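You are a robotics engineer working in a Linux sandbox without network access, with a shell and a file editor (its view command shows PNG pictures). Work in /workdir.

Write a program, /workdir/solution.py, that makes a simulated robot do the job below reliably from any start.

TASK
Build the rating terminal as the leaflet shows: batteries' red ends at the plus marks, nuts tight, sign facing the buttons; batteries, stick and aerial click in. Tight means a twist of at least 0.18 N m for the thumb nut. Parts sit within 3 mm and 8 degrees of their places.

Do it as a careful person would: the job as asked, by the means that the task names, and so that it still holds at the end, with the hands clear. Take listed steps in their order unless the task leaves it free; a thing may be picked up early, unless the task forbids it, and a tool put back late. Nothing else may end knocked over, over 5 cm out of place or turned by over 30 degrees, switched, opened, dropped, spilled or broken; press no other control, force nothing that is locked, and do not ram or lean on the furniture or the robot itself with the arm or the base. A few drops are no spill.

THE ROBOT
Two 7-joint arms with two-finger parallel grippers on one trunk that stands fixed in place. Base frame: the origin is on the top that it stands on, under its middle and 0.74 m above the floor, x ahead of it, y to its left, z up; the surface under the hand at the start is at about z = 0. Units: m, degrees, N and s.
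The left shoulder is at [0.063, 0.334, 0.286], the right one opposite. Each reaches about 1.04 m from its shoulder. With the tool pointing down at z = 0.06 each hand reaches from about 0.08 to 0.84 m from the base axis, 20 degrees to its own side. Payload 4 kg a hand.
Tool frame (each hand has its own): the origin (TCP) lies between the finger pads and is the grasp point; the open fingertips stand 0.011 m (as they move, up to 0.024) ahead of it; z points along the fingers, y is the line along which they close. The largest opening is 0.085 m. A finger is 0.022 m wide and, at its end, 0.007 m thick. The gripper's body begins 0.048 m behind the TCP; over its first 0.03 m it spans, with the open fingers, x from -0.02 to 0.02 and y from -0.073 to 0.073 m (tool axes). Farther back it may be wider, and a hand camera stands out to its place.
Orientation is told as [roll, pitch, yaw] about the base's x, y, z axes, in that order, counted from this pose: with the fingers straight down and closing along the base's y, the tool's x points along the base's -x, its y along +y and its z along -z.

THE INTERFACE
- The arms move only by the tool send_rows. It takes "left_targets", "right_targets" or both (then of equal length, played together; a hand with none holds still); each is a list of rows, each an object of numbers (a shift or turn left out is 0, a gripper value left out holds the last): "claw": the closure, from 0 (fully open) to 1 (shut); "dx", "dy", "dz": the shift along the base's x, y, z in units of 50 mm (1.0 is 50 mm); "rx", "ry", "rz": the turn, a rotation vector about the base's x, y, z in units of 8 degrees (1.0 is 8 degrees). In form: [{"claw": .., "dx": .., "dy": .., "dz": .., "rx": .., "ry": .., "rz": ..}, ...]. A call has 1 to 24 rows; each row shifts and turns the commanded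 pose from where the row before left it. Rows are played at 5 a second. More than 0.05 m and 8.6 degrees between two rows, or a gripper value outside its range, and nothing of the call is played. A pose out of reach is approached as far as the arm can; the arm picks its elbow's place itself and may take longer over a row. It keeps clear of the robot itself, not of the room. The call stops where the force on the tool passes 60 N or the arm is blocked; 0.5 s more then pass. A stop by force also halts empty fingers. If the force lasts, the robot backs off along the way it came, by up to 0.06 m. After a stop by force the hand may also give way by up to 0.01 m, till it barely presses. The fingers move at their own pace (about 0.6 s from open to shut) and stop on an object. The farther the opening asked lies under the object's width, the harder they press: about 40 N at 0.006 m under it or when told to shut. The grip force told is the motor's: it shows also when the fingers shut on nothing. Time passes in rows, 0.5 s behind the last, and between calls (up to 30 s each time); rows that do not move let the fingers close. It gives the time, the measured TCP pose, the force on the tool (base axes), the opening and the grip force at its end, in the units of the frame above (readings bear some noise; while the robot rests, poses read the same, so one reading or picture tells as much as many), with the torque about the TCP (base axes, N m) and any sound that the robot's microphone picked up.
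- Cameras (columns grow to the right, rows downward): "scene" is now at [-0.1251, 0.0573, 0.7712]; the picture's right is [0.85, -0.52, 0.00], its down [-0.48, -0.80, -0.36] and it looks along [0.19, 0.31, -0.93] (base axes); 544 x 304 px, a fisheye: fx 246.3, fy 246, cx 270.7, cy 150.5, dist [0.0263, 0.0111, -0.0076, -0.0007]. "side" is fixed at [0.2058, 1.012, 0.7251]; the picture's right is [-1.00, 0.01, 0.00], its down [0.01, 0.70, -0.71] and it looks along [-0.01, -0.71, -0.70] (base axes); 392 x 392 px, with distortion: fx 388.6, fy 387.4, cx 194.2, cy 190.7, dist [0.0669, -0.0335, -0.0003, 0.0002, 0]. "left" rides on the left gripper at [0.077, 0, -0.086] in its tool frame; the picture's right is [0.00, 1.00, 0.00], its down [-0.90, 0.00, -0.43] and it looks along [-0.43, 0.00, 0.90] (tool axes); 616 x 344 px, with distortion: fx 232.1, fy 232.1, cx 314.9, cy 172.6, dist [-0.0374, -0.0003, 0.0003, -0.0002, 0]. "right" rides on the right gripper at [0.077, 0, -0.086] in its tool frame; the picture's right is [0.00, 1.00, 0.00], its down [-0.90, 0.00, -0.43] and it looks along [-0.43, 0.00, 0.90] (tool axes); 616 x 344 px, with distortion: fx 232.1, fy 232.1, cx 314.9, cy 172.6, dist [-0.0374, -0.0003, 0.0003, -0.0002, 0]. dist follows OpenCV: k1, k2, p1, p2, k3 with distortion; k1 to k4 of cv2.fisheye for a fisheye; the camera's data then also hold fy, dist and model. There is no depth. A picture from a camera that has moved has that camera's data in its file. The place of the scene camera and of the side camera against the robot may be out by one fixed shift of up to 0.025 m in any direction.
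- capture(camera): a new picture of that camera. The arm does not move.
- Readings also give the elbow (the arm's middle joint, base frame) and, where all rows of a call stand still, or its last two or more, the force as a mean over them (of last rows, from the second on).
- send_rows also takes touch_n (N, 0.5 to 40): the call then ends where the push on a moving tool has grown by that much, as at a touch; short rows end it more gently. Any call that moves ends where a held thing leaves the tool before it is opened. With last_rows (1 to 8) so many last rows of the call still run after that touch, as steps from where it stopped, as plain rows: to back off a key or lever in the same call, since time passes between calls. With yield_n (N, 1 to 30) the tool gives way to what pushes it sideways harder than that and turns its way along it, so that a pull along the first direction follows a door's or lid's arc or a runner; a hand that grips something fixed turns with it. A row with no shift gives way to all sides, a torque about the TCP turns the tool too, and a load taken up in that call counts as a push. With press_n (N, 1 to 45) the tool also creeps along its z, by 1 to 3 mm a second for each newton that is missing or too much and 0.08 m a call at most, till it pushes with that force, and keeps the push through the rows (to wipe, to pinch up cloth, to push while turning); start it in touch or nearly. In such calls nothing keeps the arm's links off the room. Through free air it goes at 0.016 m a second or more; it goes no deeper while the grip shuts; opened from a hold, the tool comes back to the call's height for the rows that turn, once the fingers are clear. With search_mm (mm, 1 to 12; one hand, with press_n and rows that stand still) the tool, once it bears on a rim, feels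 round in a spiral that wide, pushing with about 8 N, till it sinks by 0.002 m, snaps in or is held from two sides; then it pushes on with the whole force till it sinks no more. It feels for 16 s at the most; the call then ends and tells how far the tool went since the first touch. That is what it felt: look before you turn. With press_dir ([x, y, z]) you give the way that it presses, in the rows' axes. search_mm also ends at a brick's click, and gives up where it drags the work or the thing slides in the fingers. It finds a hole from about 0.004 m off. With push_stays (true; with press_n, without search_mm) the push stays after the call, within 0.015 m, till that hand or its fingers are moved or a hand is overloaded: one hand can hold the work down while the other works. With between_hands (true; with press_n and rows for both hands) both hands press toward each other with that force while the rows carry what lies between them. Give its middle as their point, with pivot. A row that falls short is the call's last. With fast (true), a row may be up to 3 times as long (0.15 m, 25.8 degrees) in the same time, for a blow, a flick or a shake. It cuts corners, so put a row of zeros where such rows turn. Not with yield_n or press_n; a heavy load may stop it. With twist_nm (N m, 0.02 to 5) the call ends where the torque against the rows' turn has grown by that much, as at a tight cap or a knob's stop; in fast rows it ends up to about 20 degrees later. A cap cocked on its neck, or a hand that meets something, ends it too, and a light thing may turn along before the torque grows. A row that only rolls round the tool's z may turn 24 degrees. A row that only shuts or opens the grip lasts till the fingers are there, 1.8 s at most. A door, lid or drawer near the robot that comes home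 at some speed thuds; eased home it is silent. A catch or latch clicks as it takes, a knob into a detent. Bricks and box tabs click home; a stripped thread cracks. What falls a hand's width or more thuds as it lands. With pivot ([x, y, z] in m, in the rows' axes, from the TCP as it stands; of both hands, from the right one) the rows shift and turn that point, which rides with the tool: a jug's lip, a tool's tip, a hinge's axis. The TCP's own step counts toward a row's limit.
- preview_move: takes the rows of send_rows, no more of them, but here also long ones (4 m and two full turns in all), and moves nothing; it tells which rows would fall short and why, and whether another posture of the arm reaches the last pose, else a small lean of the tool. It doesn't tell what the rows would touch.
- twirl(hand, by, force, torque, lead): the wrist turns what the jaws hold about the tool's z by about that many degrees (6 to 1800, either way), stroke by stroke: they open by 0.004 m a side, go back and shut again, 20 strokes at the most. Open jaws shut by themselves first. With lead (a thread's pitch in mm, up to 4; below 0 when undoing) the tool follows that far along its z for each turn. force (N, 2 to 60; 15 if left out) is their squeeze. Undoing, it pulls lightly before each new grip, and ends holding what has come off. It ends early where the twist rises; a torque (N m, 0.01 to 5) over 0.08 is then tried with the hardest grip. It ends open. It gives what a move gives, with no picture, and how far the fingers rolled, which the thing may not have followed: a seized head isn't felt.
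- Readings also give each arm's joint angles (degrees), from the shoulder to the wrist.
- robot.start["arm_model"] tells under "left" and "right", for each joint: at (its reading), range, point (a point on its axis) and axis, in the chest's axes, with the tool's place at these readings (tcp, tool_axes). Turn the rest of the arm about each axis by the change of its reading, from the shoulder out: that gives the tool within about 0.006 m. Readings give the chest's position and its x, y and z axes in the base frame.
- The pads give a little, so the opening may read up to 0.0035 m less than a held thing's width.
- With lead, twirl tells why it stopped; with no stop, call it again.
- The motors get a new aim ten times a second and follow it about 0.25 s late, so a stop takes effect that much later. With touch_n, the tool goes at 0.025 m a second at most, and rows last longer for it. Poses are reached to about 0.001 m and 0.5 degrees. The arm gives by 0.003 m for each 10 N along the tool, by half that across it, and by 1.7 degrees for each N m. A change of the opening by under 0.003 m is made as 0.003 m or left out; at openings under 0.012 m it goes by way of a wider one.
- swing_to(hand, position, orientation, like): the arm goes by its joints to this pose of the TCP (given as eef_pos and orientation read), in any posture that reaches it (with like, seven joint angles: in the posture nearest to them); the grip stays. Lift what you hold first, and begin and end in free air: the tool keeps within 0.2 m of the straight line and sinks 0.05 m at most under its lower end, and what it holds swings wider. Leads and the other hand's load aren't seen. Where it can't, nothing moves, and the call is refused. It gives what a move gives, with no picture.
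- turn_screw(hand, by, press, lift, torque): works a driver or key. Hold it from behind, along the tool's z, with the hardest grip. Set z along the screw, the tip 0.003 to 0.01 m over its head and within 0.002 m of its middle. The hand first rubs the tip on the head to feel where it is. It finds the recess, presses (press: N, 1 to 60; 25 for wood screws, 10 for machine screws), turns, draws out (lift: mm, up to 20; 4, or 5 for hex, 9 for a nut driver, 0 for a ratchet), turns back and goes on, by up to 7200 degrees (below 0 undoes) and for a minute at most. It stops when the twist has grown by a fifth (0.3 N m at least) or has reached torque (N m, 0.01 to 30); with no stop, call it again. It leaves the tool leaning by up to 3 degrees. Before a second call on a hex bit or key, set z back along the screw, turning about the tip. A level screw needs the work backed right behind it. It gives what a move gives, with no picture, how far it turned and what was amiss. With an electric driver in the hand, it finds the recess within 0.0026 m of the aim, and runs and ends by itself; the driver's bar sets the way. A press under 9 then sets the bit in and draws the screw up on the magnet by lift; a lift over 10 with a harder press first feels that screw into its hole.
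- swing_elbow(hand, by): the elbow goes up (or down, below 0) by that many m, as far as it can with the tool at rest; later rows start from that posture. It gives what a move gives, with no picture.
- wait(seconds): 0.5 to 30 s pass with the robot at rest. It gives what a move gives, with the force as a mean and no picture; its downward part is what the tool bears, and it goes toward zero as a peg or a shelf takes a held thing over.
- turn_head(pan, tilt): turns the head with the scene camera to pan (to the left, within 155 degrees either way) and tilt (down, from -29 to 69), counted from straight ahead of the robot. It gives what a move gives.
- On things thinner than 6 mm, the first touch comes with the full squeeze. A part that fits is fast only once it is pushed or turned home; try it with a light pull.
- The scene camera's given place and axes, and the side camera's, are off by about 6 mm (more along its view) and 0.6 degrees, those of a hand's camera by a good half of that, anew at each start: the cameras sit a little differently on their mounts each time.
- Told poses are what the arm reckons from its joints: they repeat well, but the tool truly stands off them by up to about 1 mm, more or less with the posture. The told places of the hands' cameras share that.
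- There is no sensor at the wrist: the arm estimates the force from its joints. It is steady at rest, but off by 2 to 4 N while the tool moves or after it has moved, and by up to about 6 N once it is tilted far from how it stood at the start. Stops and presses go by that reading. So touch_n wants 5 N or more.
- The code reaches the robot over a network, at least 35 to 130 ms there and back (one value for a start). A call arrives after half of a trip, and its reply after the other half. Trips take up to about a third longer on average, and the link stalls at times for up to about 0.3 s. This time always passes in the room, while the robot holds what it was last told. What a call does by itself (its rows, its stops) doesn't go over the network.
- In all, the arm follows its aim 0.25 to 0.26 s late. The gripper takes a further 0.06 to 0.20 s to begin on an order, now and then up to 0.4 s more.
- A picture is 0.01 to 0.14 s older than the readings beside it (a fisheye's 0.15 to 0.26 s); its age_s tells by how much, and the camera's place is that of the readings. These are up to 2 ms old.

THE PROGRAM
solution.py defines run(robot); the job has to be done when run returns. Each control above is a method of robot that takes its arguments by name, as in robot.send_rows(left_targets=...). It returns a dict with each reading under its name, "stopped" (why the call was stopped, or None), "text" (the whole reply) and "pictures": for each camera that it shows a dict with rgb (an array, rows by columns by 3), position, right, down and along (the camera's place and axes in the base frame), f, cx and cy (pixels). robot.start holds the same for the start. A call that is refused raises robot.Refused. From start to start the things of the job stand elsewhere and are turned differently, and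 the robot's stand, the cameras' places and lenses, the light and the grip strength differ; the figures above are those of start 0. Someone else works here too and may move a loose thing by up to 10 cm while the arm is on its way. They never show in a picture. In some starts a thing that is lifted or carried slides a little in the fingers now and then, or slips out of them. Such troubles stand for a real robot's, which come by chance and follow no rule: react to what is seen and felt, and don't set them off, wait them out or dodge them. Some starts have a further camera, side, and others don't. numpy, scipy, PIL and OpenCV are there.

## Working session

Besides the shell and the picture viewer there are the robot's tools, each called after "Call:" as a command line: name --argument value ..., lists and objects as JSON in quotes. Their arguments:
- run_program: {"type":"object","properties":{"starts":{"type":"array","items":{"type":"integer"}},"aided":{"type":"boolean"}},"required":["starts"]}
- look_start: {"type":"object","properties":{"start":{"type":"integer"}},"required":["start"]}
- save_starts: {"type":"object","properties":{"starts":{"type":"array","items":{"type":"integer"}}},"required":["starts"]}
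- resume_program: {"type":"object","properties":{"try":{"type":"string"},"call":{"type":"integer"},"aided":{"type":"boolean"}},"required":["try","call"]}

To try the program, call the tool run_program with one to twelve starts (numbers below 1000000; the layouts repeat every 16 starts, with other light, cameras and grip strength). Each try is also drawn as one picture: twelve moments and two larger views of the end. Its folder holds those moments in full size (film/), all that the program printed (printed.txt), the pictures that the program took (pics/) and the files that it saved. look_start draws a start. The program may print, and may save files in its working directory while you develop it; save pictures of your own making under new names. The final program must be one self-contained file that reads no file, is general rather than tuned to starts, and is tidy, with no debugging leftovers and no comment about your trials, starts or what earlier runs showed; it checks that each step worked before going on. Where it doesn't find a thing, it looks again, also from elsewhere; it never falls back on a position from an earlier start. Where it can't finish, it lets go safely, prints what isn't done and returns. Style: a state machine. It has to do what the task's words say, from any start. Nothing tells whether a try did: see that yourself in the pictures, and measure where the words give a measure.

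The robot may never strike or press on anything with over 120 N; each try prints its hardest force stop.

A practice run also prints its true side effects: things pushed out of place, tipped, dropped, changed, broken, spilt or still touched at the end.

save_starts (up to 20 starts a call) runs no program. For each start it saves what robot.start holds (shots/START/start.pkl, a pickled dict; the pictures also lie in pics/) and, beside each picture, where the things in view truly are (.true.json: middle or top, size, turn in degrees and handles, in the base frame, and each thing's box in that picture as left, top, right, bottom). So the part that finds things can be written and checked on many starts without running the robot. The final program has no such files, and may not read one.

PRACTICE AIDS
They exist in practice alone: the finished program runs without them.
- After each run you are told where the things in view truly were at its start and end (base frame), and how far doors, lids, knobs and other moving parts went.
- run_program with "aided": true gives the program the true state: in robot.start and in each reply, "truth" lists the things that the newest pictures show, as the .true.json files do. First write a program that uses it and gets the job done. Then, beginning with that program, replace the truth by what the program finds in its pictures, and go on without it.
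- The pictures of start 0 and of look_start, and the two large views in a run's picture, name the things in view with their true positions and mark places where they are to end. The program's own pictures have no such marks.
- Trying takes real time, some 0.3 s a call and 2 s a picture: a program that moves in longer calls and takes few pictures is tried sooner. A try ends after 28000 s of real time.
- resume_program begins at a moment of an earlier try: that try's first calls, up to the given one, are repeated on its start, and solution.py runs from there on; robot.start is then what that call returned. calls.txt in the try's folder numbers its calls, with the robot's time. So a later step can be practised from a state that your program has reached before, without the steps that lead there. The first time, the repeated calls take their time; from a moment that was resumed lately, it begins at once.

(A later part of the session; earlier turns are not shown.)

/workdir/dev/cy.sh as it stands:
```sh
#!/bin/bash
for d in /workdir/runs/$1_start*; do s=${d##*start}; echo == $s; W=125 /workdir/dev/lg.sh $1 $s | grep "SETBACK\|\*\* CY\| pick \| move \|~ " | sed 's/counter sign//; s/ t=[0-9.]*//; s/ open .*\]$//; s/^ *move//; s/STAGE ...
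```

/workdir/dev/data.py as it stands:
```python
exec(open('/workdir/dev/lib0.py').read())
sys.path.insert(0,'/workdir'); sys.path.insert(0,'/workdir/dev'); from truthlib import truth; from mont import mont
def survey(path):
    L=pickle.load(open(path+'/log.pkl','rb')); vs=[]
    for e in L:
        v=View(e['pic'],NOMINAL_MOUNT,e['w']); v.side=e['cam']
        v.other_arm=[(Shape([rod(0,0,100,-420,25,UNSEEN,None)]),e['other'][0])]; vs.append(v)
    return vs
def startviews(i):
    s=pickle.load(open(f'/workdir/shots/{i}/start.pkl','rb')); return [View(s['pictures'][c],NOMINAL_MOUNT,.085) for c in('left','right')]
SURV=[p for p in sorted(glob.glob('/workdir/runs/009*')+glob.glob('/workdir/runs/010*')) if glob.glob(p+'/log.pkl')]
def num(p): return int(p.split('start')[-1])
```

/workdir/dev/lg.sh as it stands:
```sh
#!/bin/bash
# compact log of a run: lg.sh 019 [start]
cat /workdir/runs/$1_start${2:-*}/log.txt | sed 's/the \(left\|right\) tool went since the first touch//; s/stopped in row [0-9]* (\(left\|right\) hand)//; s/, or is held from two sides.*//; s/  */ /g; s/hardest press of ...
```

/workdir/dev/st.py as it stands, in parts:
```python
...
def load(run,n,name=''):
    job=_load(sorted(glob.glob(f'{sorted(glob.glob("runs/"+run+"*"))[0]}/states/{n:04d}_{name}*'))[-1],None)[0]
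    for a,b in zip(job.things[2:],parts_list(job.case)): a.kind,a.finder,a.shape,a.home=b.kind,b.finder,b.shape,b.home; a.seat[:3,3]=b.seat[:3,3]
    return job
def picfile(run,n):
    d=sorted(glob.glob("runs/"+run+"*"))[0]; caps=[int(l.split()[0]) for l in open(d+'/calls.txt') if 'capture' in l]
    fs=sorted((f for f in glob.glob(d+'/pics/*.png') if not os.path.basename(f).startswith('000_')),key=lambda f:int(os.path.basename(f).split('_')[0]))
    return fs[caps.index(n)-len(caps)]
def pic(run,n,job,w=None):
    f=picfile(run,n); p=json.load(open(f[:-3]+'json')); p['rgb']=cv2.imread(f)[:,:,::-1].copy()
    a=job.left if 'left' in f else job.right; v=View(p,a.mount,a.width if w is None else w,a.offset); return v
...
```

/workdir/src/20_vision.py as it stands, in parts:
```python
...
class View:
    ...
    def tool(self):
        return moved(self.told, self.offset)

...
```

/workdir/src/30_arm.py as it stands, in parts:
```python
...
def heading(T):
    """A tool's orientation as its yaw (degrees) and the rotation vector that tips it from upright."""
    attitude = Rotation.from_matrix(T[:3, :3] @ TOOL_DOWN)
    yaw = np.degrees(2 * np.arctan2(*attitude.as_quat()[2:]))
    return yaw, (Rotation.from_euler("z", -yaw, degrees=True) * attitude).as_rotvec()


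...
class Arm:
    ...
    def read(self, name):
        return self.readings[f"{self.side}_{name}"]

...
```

Call:
run_program --starts '[20,21,26,27]' --aided true

```text
start 20: the program ran to its end; ended at 1196 s after 827 calls; force stops 0; side effects: none; picture: runs/036_start20/film.png
truly, at the start (base frame, m): terminal case middle [0.305, 0.256, 0.022], turned -91.0 degrees; switch board middle [0.361, 0.526, 0.02], turned -87.0 degrees; face plate middle [0.206, 0.604, 0.022], turned 115.0 degrees; one-star button middle [0.042, 0.072, 0.015], turned -179.0 degrees; two-star button middle [0.105, 0.058, 0.015], turned -18.0 degrees; three-star button middle [0.131, -0.147, 0.015], turned 149.0 degrees; four-star button middle [0.215, 0.025, 0.02], turned -90.0 degrees; five-star button middle [0.215, -0.025, 0.02], turned -90.0 degrees; counter sign middle [0.38, -0.025, 0.05], turned -90.0 degrees; battery middle [0.129, 0.229, 0.007], turned 129.0 degrees; battery middle [0.321, -0.211, 0.007], turned 94.0 degrees; battery middle [0.275, 0.052, 0.019], turned 173.0 degrees; thumb nut middle [0.334, 0.05, 0.019], turned 5.0 degrees; thumb nut middle [0.333, -0.108, 0.019], turned 16.0 degrees; memory stick middle [0.37, 0.065, 0.025], turned -90.0 degrees; aerial middle [0.37, -0.115, 0.052], turned -90.0 degrees
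truly, at the end (base frame, m): terminal case middle [0.305, 0.256, 0.022], turned -91.0 degrees; switch board middle [0.361, 0.526, 0.02], turned -87.0 degrees; face plate middle [0.306, 0.255, 0.04], turned -91.0 degrees; one-star button middle [0.042, 0.072, 0.015], turned -179.0 degrees; two-star button middle [0.105, 0.058, 0.015], turned -18.0 degrees; three-star button middle [0.131, -0.147, 0.015], turned 149.0 degrees; four-star button middle [0.215, 0.025, 0.02], turned -90.0 degrees; five-star button middle [0.215, -0.025, 0.02], turned -90.0 degrees; counter sign middle [0.352, 0.254, 0.074], turned -91.0 degrees; battery middle [0.129, 0.229, 0.007], turned 129.0 degrees; battery middle [0.321, -0.211, 0.007], turned 94.0 degrees; battery middle [0.275, 0.052, 0.019], turned 173.0 degrees; thumb nut middle [0.334, 0.05, 0.019], turned 5.0 degrees; thumb nut middle [0.333, -0.108, 0.019], turned 16.0 degrees; memory stick middle [0.37, 0.065, 0.025], turned -90.0 degrees; aerial middle [0.37, -0.115, 0.052], turned -90.0 degrees
The terminal is built.
fitted 2 time 1196.0

start 21: the program ran to its end; ended at 930 s after 639 calls; force stops 0; side effects: none; picture: runs/036_start21/film.png
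truly, at the start (base frame, m): terminal case middle [0.32, 0.218, 0.022], turned 73.0 degrees; switch board middle [0.348, 0.581, 0.02], turned -76.0 degrees; face plate middle [0.224, 0.551, 0.024], turned -76.0 degrees; one-star button middle [0.215, -0.125, 0.02], turned -90.0 degrees; two-star button middle [0.121, 0.106, 0.015], turned 30.0 degrees; three-star button middle [0.287, -0.288, 0.015], turned -73.0 degrees; four-star button middle [0.173, -0.033, 0.015], turned 96.0 degrees; five-star button middle [0.126, -0.088, 0.015], turned 70.0 degrees; counter sign middle [0.38, -0.075, 0.05], turned -90.0 degrees; battery middle [0.123, -0.212, 0.007], turned 158.0 degrees; battery middle [0.302, 0.021, 0.019], turned 41.0 degrees; battery middle [0.455, -0.143, 0.007], turned 129.0 degrees; thumb nut middle [0.346, -0.056, 0.019], turned 29.0 degrees; thumb nut middle [0.291, -0.222, 0.007], turned -170.0 degrees; memory stick middle [0.37, 0.015, 0.025], turned -90.0 degrees; aerial middle [0.37, -0.165, 0.052], turned -90.0 degrees
truly, at the end (base frame, m): terminal case middle [0.32, 0.218, 0.022], turned 73.0 degrees; switch board middle [0.348, 0.581, 0.02], turned -76.0 degrees; face plate middle [0.321, 0.219, 0.04], turned 73.0 degrees; one-star button middle [0.216, -0.125, 0.02], turned -89.0 degrees; two-star button middle [0.121, 0.106, 0.015], turned 30.0 degrees; three-star button middle [0.287, -0.288, 0.015], turned -73.0 degrees; four-star button middle [0.168, -0.036, 0.015], turned 104.0 degrees; five-star button middle [0.126, -0.088, 0.015], turned 70.0 degrees; counter sign middle [0.275, 0.232, 0.074], turned 73.0 degrees; battery middle [0.123, -0.212, 0.007], turned 158.0 degrees; battery middle [0.301, 0.025, 0.019], turned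 40.0 degrees; battery middle [0.44, -0.158, 0.007], turned 133.0 degrees; thumb nut middle [0.346, -0.055, 0.019], turned 29.0 degrees; thumb nut middle [0.291, -0.222, 0.007], turned -170.0 degrees; memory stick middle [0.369, 0.016, 0.025], turned -91.0 degrees; aerial middle [0.371, -0.164, 0.052], turned -89.0 degrees
The terminal is built.
fitted 2 time 930.5

start 26: the program ran to its end; ended at 1797 s after 1145 calls; force stops 0; side effects: none; picture: runs/036_start26/film.png
truly, at the start (base frame, m): terminal case middle [0.227, 0.257, 0.022], turned 91.0 degrees; switch board middle [0.391, 0.559, 0.02], turned -91.0 degrees; face plate middle [0.201, 0.577, 0.024], turned -4.0 degrees; one-star button middle [0.084, -0.132, 0.015], turned -138.0 degrees; two-star button middle [0.153, 0.065, 0.02], turned -87.0 degrees; three-star button middle [0.096, -0.22, 0.015], turned -17.0 degrees; four-star button middle [0.155, 0.015, 0.02], turned -87.0 degrees; five-star button middle [0.158, -0.035, 0.02], turned -87.0 degrees; counter sign middle [0.323, -0.026, 0.05], turned -87.0 degrees; battery middle [0.274, -0.252, 0.007], turned -175.0 degrees; battery middle [0.07, -0.045, 0.007], turned 81.0 degrees; battery middle [0.271, -0.143, 0.019], turned 45.0 degrees; thumb nut middle [0.261, 0.049, 0.019], turned 58.0 degrees; thumb nut middle [0.259, -0.045, 0.019], turned 63.0 degrees; memory stick middle [0.308, 0.063, 0.025], turned -87.0 degrees; aerial middle [0.318, -0.117, 0.052], turned -87.0 degrees
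truly, at the end (base frame, m): terminal case middle [0.227, 0.257, 0.022], turned 91.0 degrees; switch board middle [0.391, 0.559, 0.02], turned -91.0 degrees; face plate middle [0.226, 0.258, 0.04], turned 92.0 degrees; one-star button middle [0.084, -0.132, 0.015], turned -138.0 degrees; two-star button middle [0.257, -0.11, 0.02], turned -88.0 degrees; three-star button middle [0.096, -0.22, 0.015], turned -17.0 degrees; four-star button middle [0.257, -0.161, 0.02], turned -89.0 degrees; five-star button middle [0.259, -0.21, 0.02], turned -88.0 degrees; counter sign middle [0.178, 0.256, 0.074], turned 92.0 degrees; battery middle [0.294, -0.582, 0.007], turned -179.0 degrees; battery middle [0.07, -0.045, 0.007], turned 81.0 degrees; battery middle [0.449, -0.458, 0.007], turned 25.0 degrees; thumb nut middle [0.361, -0.126, 0.019], turned 57.0 degrees; thumb nut middle [0.316, -0.212, 0.019], turned 121.0 degrees; memory stick middle [0.412, -0.117, 0.025], turned -88.0 degrees; aerial middle [0.371, -0.315, 0.018], turned -59.0 degrees
The terminal is built.
fitted 2 time 1796.7

start 27: the program ran to its end; ended at 868 s after 558 calls; force stops 0; side effects: none; picture: runs/036_start27/film.png
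truly, at the start (base frame, m): terminal case middle [0.269, 0.263, 0.022], turned -96.0 degrees; switch board middle [0.313, 0.62, 0.02], turned -77.0 degrees; face plate middle [0.117, 0.61, 0.024], turned -44.0 degrees; one-star button middle [0.215, -0.075, 0.02], turned -90.0 degrees; two-star button middle [0.09, 0.135, 0.015], turned -52.0 degrees; three-star button middle [0.146, -0.118, 0.015], turned 88.0 degrees; four-star button middle [0.215, 0.025, 0.02], turned -90.0 degrees; five-star button middle [0.074, 0.045, 0.015], turned 83.0 degrees; counter sign middle [0.38, -0.025, 0.05], turned -90.0 degrees; battery middle [0.42, -0.142, 0.013], turned 153.0 degrees; battery middle [0.437, -0.091, 0.007], turned -45.0 degrees; battery middle [0.308, -0.18, 0.007], turned 76.0 degrees; thumb nut middle [0.323, 0.02, 0.019], turned -90.0 degrees; thumb nut middle [0.301, -0.103, 0.019], turned 51.0 degrees; memory stick middle [0.37, 0.065, 0.025], turned -90.0 degrees; aerial middle [0.37, -0.115, 0.052], turned -90.0 degrees
truly, at the end (base frame, m): terminal case middle [0.269, 0.263, 0.022], turned -96.0 degrees; switch board middle [0.313, 0.62, 0.02], turned -77.0 degrees; face plate middle [0.268, 0.263, 0.04], turned -96.0 degrees; one-star button middle [0.215, -0.075, 0.02], turned -90.0 degrees; two-star button middle [0.09, 0.135, 0.015], turned -52.0 degrees; three-star button middle [0.146, -0.118, 0.015], turned 88.0 degrees; four-star button middle [0.215, 0.025, 0.02], turned -90.0 degrees; five-star button middle [0.074, 0.045, 0.015], turned 83.0 degrees; counter sign middle [0.496, 0.085, 0.002], turned -150.0 degrees; battery middle [0.419, -0.142, 0.013], turned 153.0 degrees; battery middle [0.437, -0.091, 0.007], turned -45.0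 degrees; battery middle [0.308, -0.18, 0.007], turned 76.0 degrees; thumb nut middle [0.323, 0.02, 0.019], turned -90.0 degrees; thumb nut middle [0.301, -0.103, 0.019], turned 51.0 degrees; memory stick middle [0.37, 0.065, 0.025], turned -90.0 degrees; aerial middle [0.37, -0.115, 0.052], turned -90.0 degrees
The terminal is built.
fitted 2 time 868.4
```

```bash
cd /workdir; dev/cy.sh 036
```

```text
== 20
[169] pick [353.15 -21.93 25.44] tip70 |  [-0.2 -1.1 0.6] t71  right ST cost 7.4 tilt 25,45
 ~ down  [-1. 1. 0.5] t 3 goal [ 504. -140. 0.] 0
 ~ open  [ 18. -32. -35.5] t 90 goal [ 504. -140. 0.] 0
 ~ up  [ 18. -32. -35.5] t 90 goal [ 504. -140. 0.] 0
[210] pick [ 522.09 -171.11 2. ] tip90 |  [-0.1 -0.9 -0. ] t90  right ST cost 2.9 tilt 0,0
 ~ down  [ 1. -1. -0.] t 90 goal [ 534.75 -208.48 2. ] 90
 ~ open  [ 1. -1. -0.] t 90 goal [ 534.75 -208.48 2. ] 90
 ~ up  [ 1. -1. -0.] t 90 goal [ 534.75 -208.48 2. ] 90
[243] pick [ 516.21 -176.23 2. ] tip90 |  [ 0.8 -0.8 -0. ] t90  right ST cost 10.8 tilt 45,45
 ~ down  [-0. -1. 0.5] t 180 goal [ 516. -176. 0.] 0
 ~ open  [-0. -1. 0.5] t 180 goal [ 516. -176. 0.] 0
 ~ up  [-0. -1. 0.5] t 180 goal [ 516. -176. 0.] 0
[276] pick [ 516.16 -176.13 37.5 ] tip0 |  [-0.2 -0.9 0.5] t180  right seat cost 2.8 tilt 0,0
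 ** CYCLE ok sign tries 4 calls 160
[330] pick [324.24 -41.32 14. ] tip89 |  [ 0.8 -0.7 0. ] t90  left seat cost 15.3 tilt 44,45
 ** CYCLE ok sign tries 1 calls 51
[382] pick [420.58 154.84 2. ] tip90 |  [ 1.4 0.2 -0. ] t90  right ST cost 11.5 tilt 45,45
 !! SETBACK the sign is not in the hand
[417] pick [420.55 190.68 2. ] tip90 |  [ 1.5 0.3 -0. ] t90  right ST cost 13.4 tilt 45,45
 ~ down  [ 1. -1. 0.5] t 179 goal [ 504. -140. 0.] 0
 ~ open  [ 9. -17. -3.5] t 152 goal [ 504. -140. 0.] 0
 ~ up  [ 13. -25. -35.5] t 90 goal [ 504. -140. 0.] 0
[509] pick [ 610.97 -162.94 2. ] tip90 |  [ 1. -1.1 -0. ] t90  right ST cost 3.7 tilt 0,0
 !! SETBACK the right arm has no way there
 ~ down  [-0. -0. -0.] t 90 goal [ 461.25 -251.52 2. ] 90
 ~ open  [-0. -0. -0.] t 90 goal [ 461.25 -251.52 2. ] 90
 ~ up  [-0. -0. -0.] t 90 goal [ 461.25 -251.52 2. ] 90
[546] pick [ 480.22 -282.83 2. ] tip90 |  [-0.2 -1.2 -0. ] t90  right ST cost 11.9 tilt 45,45
 ~ down  [ 1. -2. 0.5] t 1 goal [ 480. -284. 0.] 0
 ~ open  [ 1. 37. -35.5] t 90 goal [ 480. -284. 0.] 0
 ~ up  [ 1. 37. -35.5] t 90 goal [ 480. -284. 0.] 0
 !! SETBACK : the arm was blocked (upper arm on something outside)
[595] pick [ 481.18 -246.77 2. ] tip90 |  [-0.2 -0.2 -0. ] t90  right ST cost 11.7 tilt 45,45
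 ~ down  [-0. -1. 0.5] t 180 goal [ 504. -140. 0.] 0
 ~ open  [-0. -1. 0.5] t 180 goal [ 504. -140. 0.] 0
 ~ up  [-0. -1. 0.5] t 180 goal [ 504. -140. 0.] 0
[630] pick [ 504.02 -140.19 37.5 ] tip0 |  [-0. -0.8 0.5] t180  right seat cost 6.4 tilt 15,15
 ** CYCLE ok sign tries 8 calls 302
[678] pick [418.95 -26.45 26.34] tip70 |  [ 4. -0.6 2.7] t113  right ST cost 3.7 tilt 20,0
 ~ down  [ 2. -4. -0.] t 90 goal [ 497.25 -131.52 2. ] 90
 ~ open  [ 2. -4. -0.] t 90 goal [ 497.25 -131.52 2. ] 90
 ~ up  [ 2. -4. -0.] t 90 goal [ 497.25 -131.52 2. ] 90
 !! SETBACK : the arm was blocked (upper arm on something outside)
[721] pick [ 518.8 -167.52 2. ] tip90 |  [-0.8 -0.5 -0. ] t90  right ST cost 3.9 tilt 0,0
 ~ down  [-0. -0. -0.] t 90 goal [ 497.25 -131.52 2. ] 90
 ~ open  [-0. -0. -0.] t 90 goal [ 497.25 -131.52 2. ] 90
 ~ up  [-0. -0. -0.] t 90 goal [ 497.25 -131.52 2. ] 90
[759] pick [ 517.15 -163.54 2. ] tip90 |  [-1.2 -0.5 -0. ] t90  right ST cost 9.1 tilt 45,45
 ~ down  [-0. -0. 0.5] t 0 goal [ 504. -128. 0.] 0
 ~ open  [-0. -0. 0.5] t 0 goal [ 504. -128. 0.] 0
 ~ up  [-0. -0. 0.5] t 0 goal [ 504. -128. 0.] 0
[796] pick [ 503.47 -127.61 37.5 ] tip0 |  [ 0.5 -0.4 0.5] t0  right seat cost 2.1 tilt 15,15
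 ** CYCLE ok sign tries 5 calls 161
== 21
[163] pick [297.2 212.73 46.21] tip73 |  [0.8 1.3 0.8] t73  right ST cost 6.9 tilt 28,45
 ~ down  [-0. 2. 0.5] t 1 goal [492. -44. 0.] 0
 ~ open  [ 20. -33. -29.5] t 80 goal [492. -44. 0.] 0
 ~ up  [ 20. -33. -35.5] t 90 goal [492. -44. 0.] 0
[209] pick [511.11 -76.98 2. ] tip90 |  [ 0.9 -0. -0. ] t90  right seat cost 12.3 tilt 45,45
 ** CYCLE ok sign tries 2 calls 97
[256] pick [468.7 -90.74 2. ] tip90 |  [ 1.3 0.7 -0. ] t90  right ST cost 18.1 tilt 45,45
 ~ down  [ 1. -0. 0.5] t 180 goal [468. -44. 0.] 0
 ~ open  [ 1. -0. 0.5] t 180 goal [468. -44. 0.] 0
 ~ up  [ 1. -0. 0.5] t 180 goal [468. -44. 0.] 0
[292] pick [468.31 -44.96 37.5 ] tip0 |  [0.7 1. 0.5] t180  right seat cost 2.0 tilt 0,0
 ** CYCLE ok sign tries 2 calls 78
[335] pick [332.25 40.1 27.16] tip105 |  [0.8 0.9 2.8] t106  right ST cost 10.2 tilt 17,0
 ~ down  [-2. 2. 4.] t 88 goal [159.52 346.75 2. ] 90
 ~ open  [-2. 2. -0.] t 90 goal [159.52 346.75 2. ] 90
 ~ up  [-2. 2. -0.] t 90 goal [159.52 346.75 2. ] 90
[369] pick [190.81 328.87 2. ] tip90 |  [-0.8 1.1 -0. ] t90  right seat cost 22.0 tilt 45,45
 !! SETBACK the fingers met something on the way to the sign
[382] pick [190.34 329.22 2. ] tip90 |  [-0.3 0.8 -0. ] t90  right seat cost 23.9 tilt 45,45
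 !! SETBACK the fingers met something on the way to the sign
[400] pick [190.22 329.28 2. ] tip90 |  [-0.2 0.7 -0. ] t90  right seat cost 22.3 tilt 45,45
 !! SETBACK the fingers met something on the way to the sign
[419] pick [190.29 328.9 2. ] tip90 |  [-0.3 1.1 -0. ] t90  right ST cost 4.9 tilt 0,0
 ~ down  [ 2. 1. -0.] t 90 goal [480. -6.5 2. ] 90
 ~ open  [ 2. 1. -0.] t 90 goal [480. -6.5 2. ] 90
 ~ up  [ 2. 1. -0.] t 90 goal [480. -6.5 2. ] 90
[455] pick [481.8 -44.87 2. ] tip90 |  [ 0.2 1.9 -0. ] t90  right seat cost 15.4 tilt 45,45
 ** CYCLE ok sign tries 6 calls 169
[514] pick [277.34 -10.64 26.69] tip110 |  [-0.3 2.6 -2.7] t105  left ST cost 2.9 tilt 20,0
 !! SETBACK the sign is not in the hand
[544] pick [238.62 -4.54 26.72] tip109 |  [-0.6 4.5 -9.7] t91  left ST cost 3.5 tilt 19,0
 !! SETBACK the sign is not in the hand
[604] pick [221.66 6.92 14.06] tip91 |  [0.3 1.1 1.9] t91  left seat cost 17.0 tilt 46,45
 ** CYCLE ok sign tries 3 calls 139
== 26
[175] pick [241.92 61.5 46.86] tip2 |  [ 1.1 -3.5 0.1] t90  right seat cost 1.6 tilt 13,15
      3  !! SETBACK the right arm fell short
 ~ down  [ 1. -0. -0.5] t 92 goal [ 468. -356. 0.] 0
 ~ open  [ 2. -1. -2.5] t 90 goal [ 468. -356. 0.] 0
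 ~ up  [ 2. -1. -2.5] t 90 goal [ 468. -356. 0.] 0
[238] pick [ 472.15 -358.68 37.5 ] tip0 |  [-2.1 1.7 -2.5] t90  right seat cost 3.4 tilt 0,0
 !! SETBACK the sign did not go in
 ** CYCLE ok sign tries 6 calls 126
[299] pick [273.42 -48.91 26.09] tip70 |  [-3.4 -5.1 -2.1] t75  right seat cost 10.3 tilt 25,45
 !! SETBACK the sign is not in the hand
[323] pick [270.68 -76.23 13.95] tip91 |  [-0.7 1.2 0.1] t90  right ST cost 12.4 tilt 1,0
 !! SETBACK the sign is not in the hand
[395] pick [300.53 -79.23 13.5 ] tip90 |  [-0.5 0.2 0.5] t90  right ST cost 11.9 tilt 0,0
 ~ down  [-0. 1. 30.] t 90 goal [ 375.52 -266.75 2. ] 90
 ~ open  [-13. -4. 23.] t 72 goal [ 375.52 -266.75 2. ] 90
 ~ up  [-13. -4. 23.] t 72 goal [ 375.52 -266.75 2. ] 90
[432] pick [ 382.24 -259.92 1.54] tip88 |  [12.8 7.9 23.5] t72  right seat cost 25.2 tilt 43,45
 !! SETBACK the fingers met something on the way to the sign
[458] pick [ 389.02 -256.54 15.01] tip70 |  [ 4. -0.5 9. ] t73  right seat cost 11.5 tilt 25,45
 ** CYCLE ok sign tries 5 calls 203
[524] pick [303.03 -48.56 13.46] tip89 |  [-5. 1.6 -4.5] t83  right ST cost 13.6 tilt 2,0
 !! SETBACK the sign is not in the hand
[547] pick [297.38 -29.25 13.78] tip89 |  [ 11.6 -1.7 -11.8] t90  right ST cost 12.9 tilt 2,0
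 !! SETBACK the sign is not in the hand
[606] pick [309.41 -31.26 2. ] tip90 |  [-0.4 0.3 -0. ] t90  right ST cost 3.1 tilt 0,0
 ~ down  [-1. 1. -0.] t 90 goal [291.52 10.75 2. ] 90
 ~ open  [-1. 1. -0.] t 90 goal [291.52 10.75 2. ] 90
 ~ up  [-1. 1. -0.] t 90 goal [291.52 10.75 2. ] 90
[642] pick [324.11 -7.57 2. ] tip90 |  [-1.1 0.6 -0. ] t90  right ST cost 10.8 tilt 45,45
 ~ down  [-1. 1. 0.5] t 0 goal [324. 4. 0.] 0
 ~ open  [ 18. -32. -32.5] t 85 goal [324. 4. 0.] 0
 ~ up  [ 18. -32. -35.5] t 90 goal [324. 4. 0.] 0
[675] pick [333.38 -8.29 35.76] tip21 |  [ 8.6 -19.7 -33.8] t90  right ST cost 6.9 tilt 24,45
 !! SETBACK the sign is not in the hand
[704] pick [342.9 -28.31 2. ] tip90 |  [-0.9 0.3 -0. ] t90  right ST cost 12.6 tilt 45,45
 ~ down  [-0. 1. 0.5] t 180 goal [336. -8. 0.] 0
 ~ open  [-0. 1. 0.5] t 180 goal [336. -8. 0.] 0
 ~ up  [-0. 1. 0.5] t 180 goal [336. -8. 0.] 0
[751] pick [335.64 -7.52 37.5 ] tip180 |  [0.4 0.5 0.5] t180  left ST cost 8.9 tilt 45,45
 ~ down  [ 1. -0. -0.] t 90 goal [360. 266.5 35. ] 90
 ~ open  [ 1. -0. -0.] t 90 goal [360. 266.5 35. ] 90
 ~ up  [ 1. -0. -0.] t 90 goal [360. 266.5 35. ] 90
[784] pick [361.36 304.21 35. ] tip90 |  [-0.4 -0.2 -0. ] t90  left seat cost 13.1 tilt 45,45
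 ** CYCLE ok sign tries 8 calls 320
[832] pick [258.03 166.77 35.61] tip90 |  [-1. 0.2 0.4] t90  right ST cost 15.2 tilt 45,45
 ~ down  [ 1. -1. 0.5] t 0 goal [324. 4. 0.] 0
 ~ open  [ 12. -21. -7.5] t 38 goal [324. 4. 0.] 0
 ~ up  [ 19. -33. -35.5] t 90 goal [324. 4. 0.] 0
[889] pick [343.33 -29.86 2. ] tip90 |  [-0.3 0.9 -0. ] t90  right ST cost 10.3 tilt 45,45
 ~ down  [-0. 1. 0.5] t 179 goal [324. 4. 0.] 0
 ~ open  [ -0. -42. -26.5] t 104 goal [324. 4. 0.] 0
 ~ up  [ -0. -43. -35.5] t 90 goal [324. 4. 0.] 0
[948] pick [324.34 -38.97 2. ] tip90 |  [-0.3 -0. -0. ] t90  left ST cost 5.7 tilt 0,0
 ~ down  [ 1. -2. 1.] t 91 goal [342.75 -40.48 2. ] 90
 ~ open  [ 1. -1. -0.] t 90 goal [342.75 -40.48 2. ] 90
 ~ up  [ 1. -1. -0.] t 90 goal [342.75 -40.48 2. ] 90
[987] pick [324.91 -9.07 2. ] tip90 |  [ 0.1 0.1 -0. ] t90  right ST cost 11.8 tilt 45,45
 ~ down  [1. 1. 0.5] t 179 goal [324. 4. 0.] 0
 ~ open  [ 1. -0. 0.5] t 180 goal [324. 4. 0.] 0
 ~ up  [ 1. -0. 0.5] t 180 goal [324. 4. 0.] 0
[1021] pick [324.83 3.58 37.5 ] tip0 |  [0.2 0.4 0.5] t180  right seat cost 4.9 tilt 15,15
 ** CYCLE ok sign tries 5 calls 239
[1073] pick [180.39 257.16 72.18] tip179 |  [-0.4 -0.2 1.8] t180  right ST cost 15.7 tilt 46,45
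 ~ down  [-0. -0. -0.] t 90 goal [145.5 208. 2. ] 90
 ~ open  [-0. -0. -0.] t 90 goal [145.5 208. 2. ] 90
 ~ up  [-0. -0. -0.] t 90 goal [145.5 208. 2. ] 90
[1106] pick [107.11 207.39 2. ] tip90 |  [ 0.9 0.6 -0. ] t90  right seat cost 15.6 tilt 45,45
 ** CYCLE ok sign tries 6 calls 330
== 27
      2  !! SETBACK the sign did not go in
 !! SETBACK the sign hangs lower than it seemed
 ~ down  [-2. -0. 0.5] t 1 goal [504. 4. 0.] 0
 ~ open  [-1. -2. -0.5] t 5 goal [504. 4. 0.] 0
 ~ up  [ 17. -35. -35.5] t 90 goal [504. 4. 0.] 0
[231] pick [521.83 -30.92 2. ] tip90 |  [-0.8 -0.1 -0. ] t90  right ST cost 10.0 tilt 45,45
 !! SETBACK the right arm has no way there
[244] pick [522.46 -31.39 2. ] tip90 |  [-1.5 0.4 -0. ] t90  right ST cost 11.8 tilt 45,45
 ~ down  [-1. 1. 0.5] t 0 goal [528. -20. 0.] 0
 ~ open  [-16. 9. -4.5] t 29 goal [528. -20. 0.] 0
 ~ up  [-20. 12. -35.5] t 90 goal [528. -20. 0.] 0
[290] pick [507.43 -7.97 2. ] tip90 |  [ 0.6 -0. -0. ] t90  right ST cost 11.1 tilt 45,45
 !! SETBACK the sign is not in the hand
[349] pick [511.67 88.1 2. ] tip90 |  [ 0.3 -0.1 -0. ] t90  right ST cost 21.3 tilt 45,45
 ~ down  [-1. -0. 0.5] t 0 goal [516. 88. 0.] 0
 ~ open  [ 8. -15. -4.5] t 29 goal [516. 88. 0.] 0
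 ~ up  [ 9. -17. -35.5] t 90 goal [516. 88. 0.] 0
[395] pick [526.21 69.98 2. ] tip90 |  [-1.2 1. -0. ] t90  right ST cost 14.0 tilt 45,45
 ~ down  [-0. -0. 0.5] t 0 goal [504. 4. 0.] 0
 ~ open  [-10. 19. -31.5] t 84 goal [504. 4. 0.] 0
 ~ up  [-10. 17. -35.5] t 90 goal [504. 4. 0.] 0
[452] pick [493.5 22.54 2. ] tip90 |  [ 0.5 -1.5 -0. ] t90  right ST cost 17.6 tilt 45,45
 ~ down  [-1. -0. 0.5] t 0 goal [504. 16. 0.] 0
 ~ open  [-19. 32. -34.5] t 88 goal [504. 16. 0.] 0
 ~ up  [-19. 32. -35.5] t 90 goal [504. 16. 0.] 0
[494] pick [485. 47.04 2. ] tip90 |  [-0. 1. -0.] t90  left ST cost 4.1 tilt 0,0
 ~ down  [-1. 1. -0.] t 90 goal [497.25 84.48 2. ] 90
 ~ open  [-1. 1. -0.] t 90 goal [497.25 84.48 2. ] 90
 ~ up  [-1. 1. -0.] t 90 goal [497.25 84.48 2. ] 90
[529] pick [516.26 52.32 2. ] tip90 |  [-1.3 0.7 -0. ] t90  right ST cost 12.0 tilt 45,45
 ~ down  [-1. 1. 0.5] t 0 goal [516. 52. 0.] 0
 ~ open  [-20. 32. -28.5] t 79 goal [516. 52. 0.] 0
 ~ up  [-20. 33. -35.5] t 90 goal [516. 52. 0.] 0
 ** CYCLE FAILED sign
```

```bash
cd /workdir; W=200 dev/lg.sh 036 20 | grep -B3 "SETBACK : the arm was blocked" | cut -c1-170; n=$(grep -m1 "was blocked" runs/036_start20/log.txt | awk '{print substr($1,2)}'); grep -B4 "^$n " runs/036_start20/elbow.txt | sed 's/(.l.*), (/(/'; W=130 dev/lg.sh 036 26 | awk '/\[299/{p=1} /\[395/{exit} p' | grep -v "swing\|fit#"; ls runs/036_start26/film
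```

```text
 #584 swing r [ 37. 24. 39. 123. -31. 26. 24.] [-1. -0. -2. -0. 3. -0. -3.] [-0.3 0.4 -0. ]
 #585 swing r [ 46. 27. 52. 123. -43. 31. 36.] [-1. -1. -3. -0. 4. -1. -4.] [ 0.1 0.8 -0.2]
 #587 829.7 r 13  z 103.4 F [1.7, 0.0, 1.0] w 0.082 0.0 the right upper arm leant on something, up to 53 N HP 51 N : the arm was blocked (upper arm on something outside)
 !! SETBACK : the arm was blocked (upper arm on something outside)
--
 #708 1026.1 r swing_to hand: right, position: [0.5166510089001466, -0.16479545098417264, 0.07190236552235121], orientation: [-0.1000000000000065, -2.8999999999999977, 11
 #709 1027.5 r swing_to hand: right, position: [0.5166510089001466, -0.16479545098417264, 0.07190236552235121], orientation: [-0.1000000000000065, -2.8999999999999977, 11
 #711 1032.7 r 24  z 120.6 F [2.7, -1.1, 0.3] w 0.082 0.1 the right upper arm leant on something, up to 59 N HP 55 N : the arm was blocked (upper arm on something outside
 !! SETBACK : the arm was blocked (upper arm on something outside)
582 swing_to ('l', [0.1118, 0.3789, 0.7], [-38.6, 9.4, 27.4, 92.4, -4.3, 79.5, 6.6]) ('r', [0.2039, -0.2839, 0.6791], [19.8, 20.7, 15.1, 121.8, -7.9, 23.4, 0.6])
583 swing_to ('l', [0.1118, 0.3789, 0.7], [-38.6, 9.4, 27.4, 92.4, -4.3, 79.5, 6.6]) ('r', [0.2009, -0.2579, 0.6759], [29.1, 21.7, 27.3, 122.2, -19.5, 24.5, 12.1])
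584 swing_to ('l', [0.1118, 0.3789, 0.7], [-38.6, 9.4, 27.4, 92.4, -4.3, 79.5, 6.6]) ('r', [0.2, -0.236, 0.6709], [36.2, 23.1, 36.8, 122.5, -28.4, 26.1, 20.8])
585 swing_to ('l', [0.1118, 0.3789, 0.7], [-38.6, 9.4, 27.4, 92.4, -4.3, 79.5, 6.6]) ('r', [0.1989, -0.2031, 0.6622], [44.8, 26.0, 49.1, 122.8, -39.7, 29.6, 32.0])
587 send_rows ('l', [0.1118, 0.3789, 0.7], [-38.6, 9.4, 27.4, 92.5, -4.3, 79.5, 6.6]) ('r', [0.241, -0.4771, 0.636], [-37.4, 34.1, -36.3, 127.9, -50.0, 9.8, 108.6])
[299 t=454.4] pick [273.42 -48.91 26.09] tip70 | counter sign [-3.4 -5.1 -2.1] t75 
 move right seat cost 10.3 tilt 25,45 open 82,82 [ 0.69 95.27 128.17 36.76]
 #305 492.5 r 1  z 46.2 F [-0.9, 0.4, -0.6] w 0.0 28.1
 !! SETBACK the sign is not in the hand
[306 t=492.5] recover 
 #307 494.1 r wait seconds: 1 z 46.3 F [-0.8, 0.3, -0.6] w 0.0 28.8
[309 t=496.5] seek sign 
[315 t=504.8] approach sign 
 cpu 11
[323 t=520.3] pick [270.68 -76.23 13.95] tip91 | counter sign [-0.7 1.2 0.1] t90 
 move right STAGE [ 486.75 -172.48 2. ] cost 12.4 tilt 1,0 open 85,85 [ 0.45 31.25 5.03 0. ]
 #330 540.9 r 1  z 40.0 F [-2.5, -0.4, 27.3] w 0.0089 6.1
 !! SETBACK the sign is not in the hand
[331 t=540.9] recover 
 #333 543.8 r wait seconds: 1 z 39.7 F [-4.1, 1.5, 5.3] w 0.0 25.0
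[335 t=546.8] seek sign 
 cpu 6
[374 t=583.0] approach sign 
 cpu 13
00_0s.png
01_39s.png
02_108s.png
03_178s.png
04_248s.png
05_386s.png
06_570s.png
07_916s.png
08_1071s.png
09_1256s.png
10_1551s.png
11_1797s.png
```

```bash
cd /workdir; cat > /tmp/q.py <<'E'
exec(open('/workdir/dev/st.py').read())
caps=[int(l.split()[0]) for l in open('runs/036_start26/calls.txt') if 'capture' in l]
ns=[n for n in caps if 325<n<440]; print(ns)
sel=[[n for n in ns if n>=k][0] for k in (331,390,400,404,412,428)]; print(sel)
ims=[cv2.resize(cv2.imread(picfile('036_start26',n)),(420,235),interpolation=cv2.INTER_AREA) for n in sel]
cv2.imwrite('/tmp/a.png',np.vstack([np.hstack(ims[:3]),np.hstack(ims[3:])]))
E
python /tmp/q.py; W=130 dev/lg.sh 036 26 | awk '/\[395/{p=1} /\[432/{exit} p' | grep -v "swing"
```

```text
[331, 340, 343, 346, 349, 359, 362, 368, 374, 380, 383, 392, 395, 402, 405, 409, 413, 415, 418, 422, 425, 429, 432]
[331, 392, 402, 405, 413, 429]
[395 t=621.1] pick [300.53 -79.23 13.5 ] tip90 | counter sign [-0.5 0.2 0.5] t90 
 move right STAGE [ 375.52 -266.75 2. ] cost 11.9 tilt 0,0 open 85,85 [ 0.36 19.28 -73.26 0. ]
 #401 635.6 r 1  z 27.9 F [-0.4, 0.9, -0.7] w 0.0749 34.8
 fit#402 held q=0.90 d [ 0.2 -0.1 0. ] [ 0.1 -0.2 -0.3]
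 fit#405 held q=0.80 d [-0.1 -0.1 0.3] [ 0.2 -0.1 -0. ]
[408 t=646.5] set_down 
 fit#409 held q=0.85 d [-0.1 -0. -0.1] [-0. -0.2 0.1]
 #411 648.3 r 24 touch_n: 6 z 46.0 F [-1.1, 1.8, -1.0] w 0.0749 34.9 : TOUCH
 #412 649.3 r 2 press_n: 5 z 45.4 F [-1.6, 1.0, 5.3] w 0.0749 34.8
 ~ down counter sign [-0. 1. 30.] t 90 goal [ 375.52 -266.75 2. ] 90
 ~ open counter sign [-13. -4. 23.] t 72 goal [ 375.52 -266.75 2. ] 90
 ~ up counter sign [-13. -4. 23.] t 72 goal [ 375.52 -266.75 2. ] 90
[418 t=652.7] approach sign 
 cpu 42
```

View /tmp/a.png

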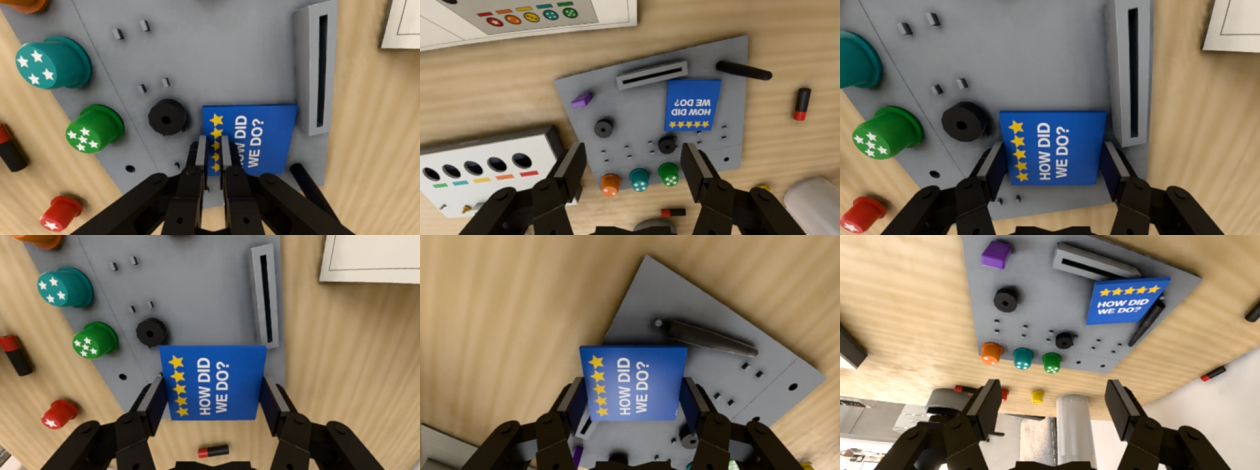

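```bash
cd /workdir; sed -n '404,410p' runs/036_start26/calls.txt | cut -c1-260; grep "^40[3-9] " runs/036_start26/elbow.txt | sed 's/(.l.*), (/(/'; cat > /tmp/q.py <<'E'
exec(open('/workdir/dev/st.py').read())
job=load('036_start26',395,'pick')
for t in job.things: print(t.name,None if t.pose is None else t.centre*1e3)
for n in (405,409):
    v=pic('036_start26',n,job); print(v.tool[:3,3],heading(v.tool))
E
python /tmp/q.py
```

```text
404 638.5 s send_rows
405 638.5 s capture
406 640.2 s preview_move
407 645.6 s send_rows
408 646.5 s send_rows
409 646.5 s capture
410 647.3 s send_rows
403 send_rows ('l', [0.1209, 0.374, 0.7], [-30.9, 9.7, 36.8, 93.0, -5.9, 79.1, 8.1]) ('r', [0.2659, -0.22, 0.6358], [29.5, 34.0, -23.1, 124.0, 29.9, 27.3, 5.1])
404 send_rows ('l', [0.1209, 0.374, 0.7], [-30.9, 9.7, 36.8, 93.0, -5.9, 79.1, 8.1]) ('r', [0.2511, -0.242, 0.6511], [26.3, 30.3, -27.2, 122.6, 26.3, 32.7, 8.4])
407 send_rows ('l', [0.1209, 0.374, 0.7], [-30.9, 9.7, 36.8, 93.0, -5.9, 79.1, 8.1]) ('r', [0.2669, -0.255, 0.644], [21.3, 31.4, 10.5, 122.3, -11.1, 27.5, -55.2])
408 send_rows ('l', [0.1209, 0.374, 0.7], [-30.9, 9.7, 36.8, 93.0, -5.8, 79.1, 8.1]) ('r', [0.2652, -0.2478, 0.644], [23.2, 31.5, 12.9, 122.4, -13.3, 27.7, -60.7])
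tray [269.01 -33.42  13.98]
case [227.38 257.67  22.  ]
battery [ 271.12 -144.07   13.86]
battery [ 274.93 -251.68    6.52]
battery [ 71.07 -45.02   6.72]
switch board [391.86 558.14  18.28]
red button [  84.89 -131.21   14.75]
orange button [153.27  64.58  19.57]
yellow button [  97.45 -219.74   14.58]
teal button [155.88  14.81  19.87]
green button [158.57 -34.89  19.89]
face plate [227.38 257.67  39.93]
thumb nut [259.78 -45.84  19.9 ]
thumb nut [261.15  49.68  17.95]
memory stick [308.37  63.53  24.37]
aerial [ 318.22 -116.7    51.09]
sign [300.53 -79.23  13.5 ]
[ 0.3  -0.08  0.08] (np.float64(261.1739966891357), array([ 0.01, -0.  ,  0.  ]))
[ 0.41 -0.25  0.05] (np.float64(119.63148226093718), array([0.01, 0.01, 0.  ]))
```

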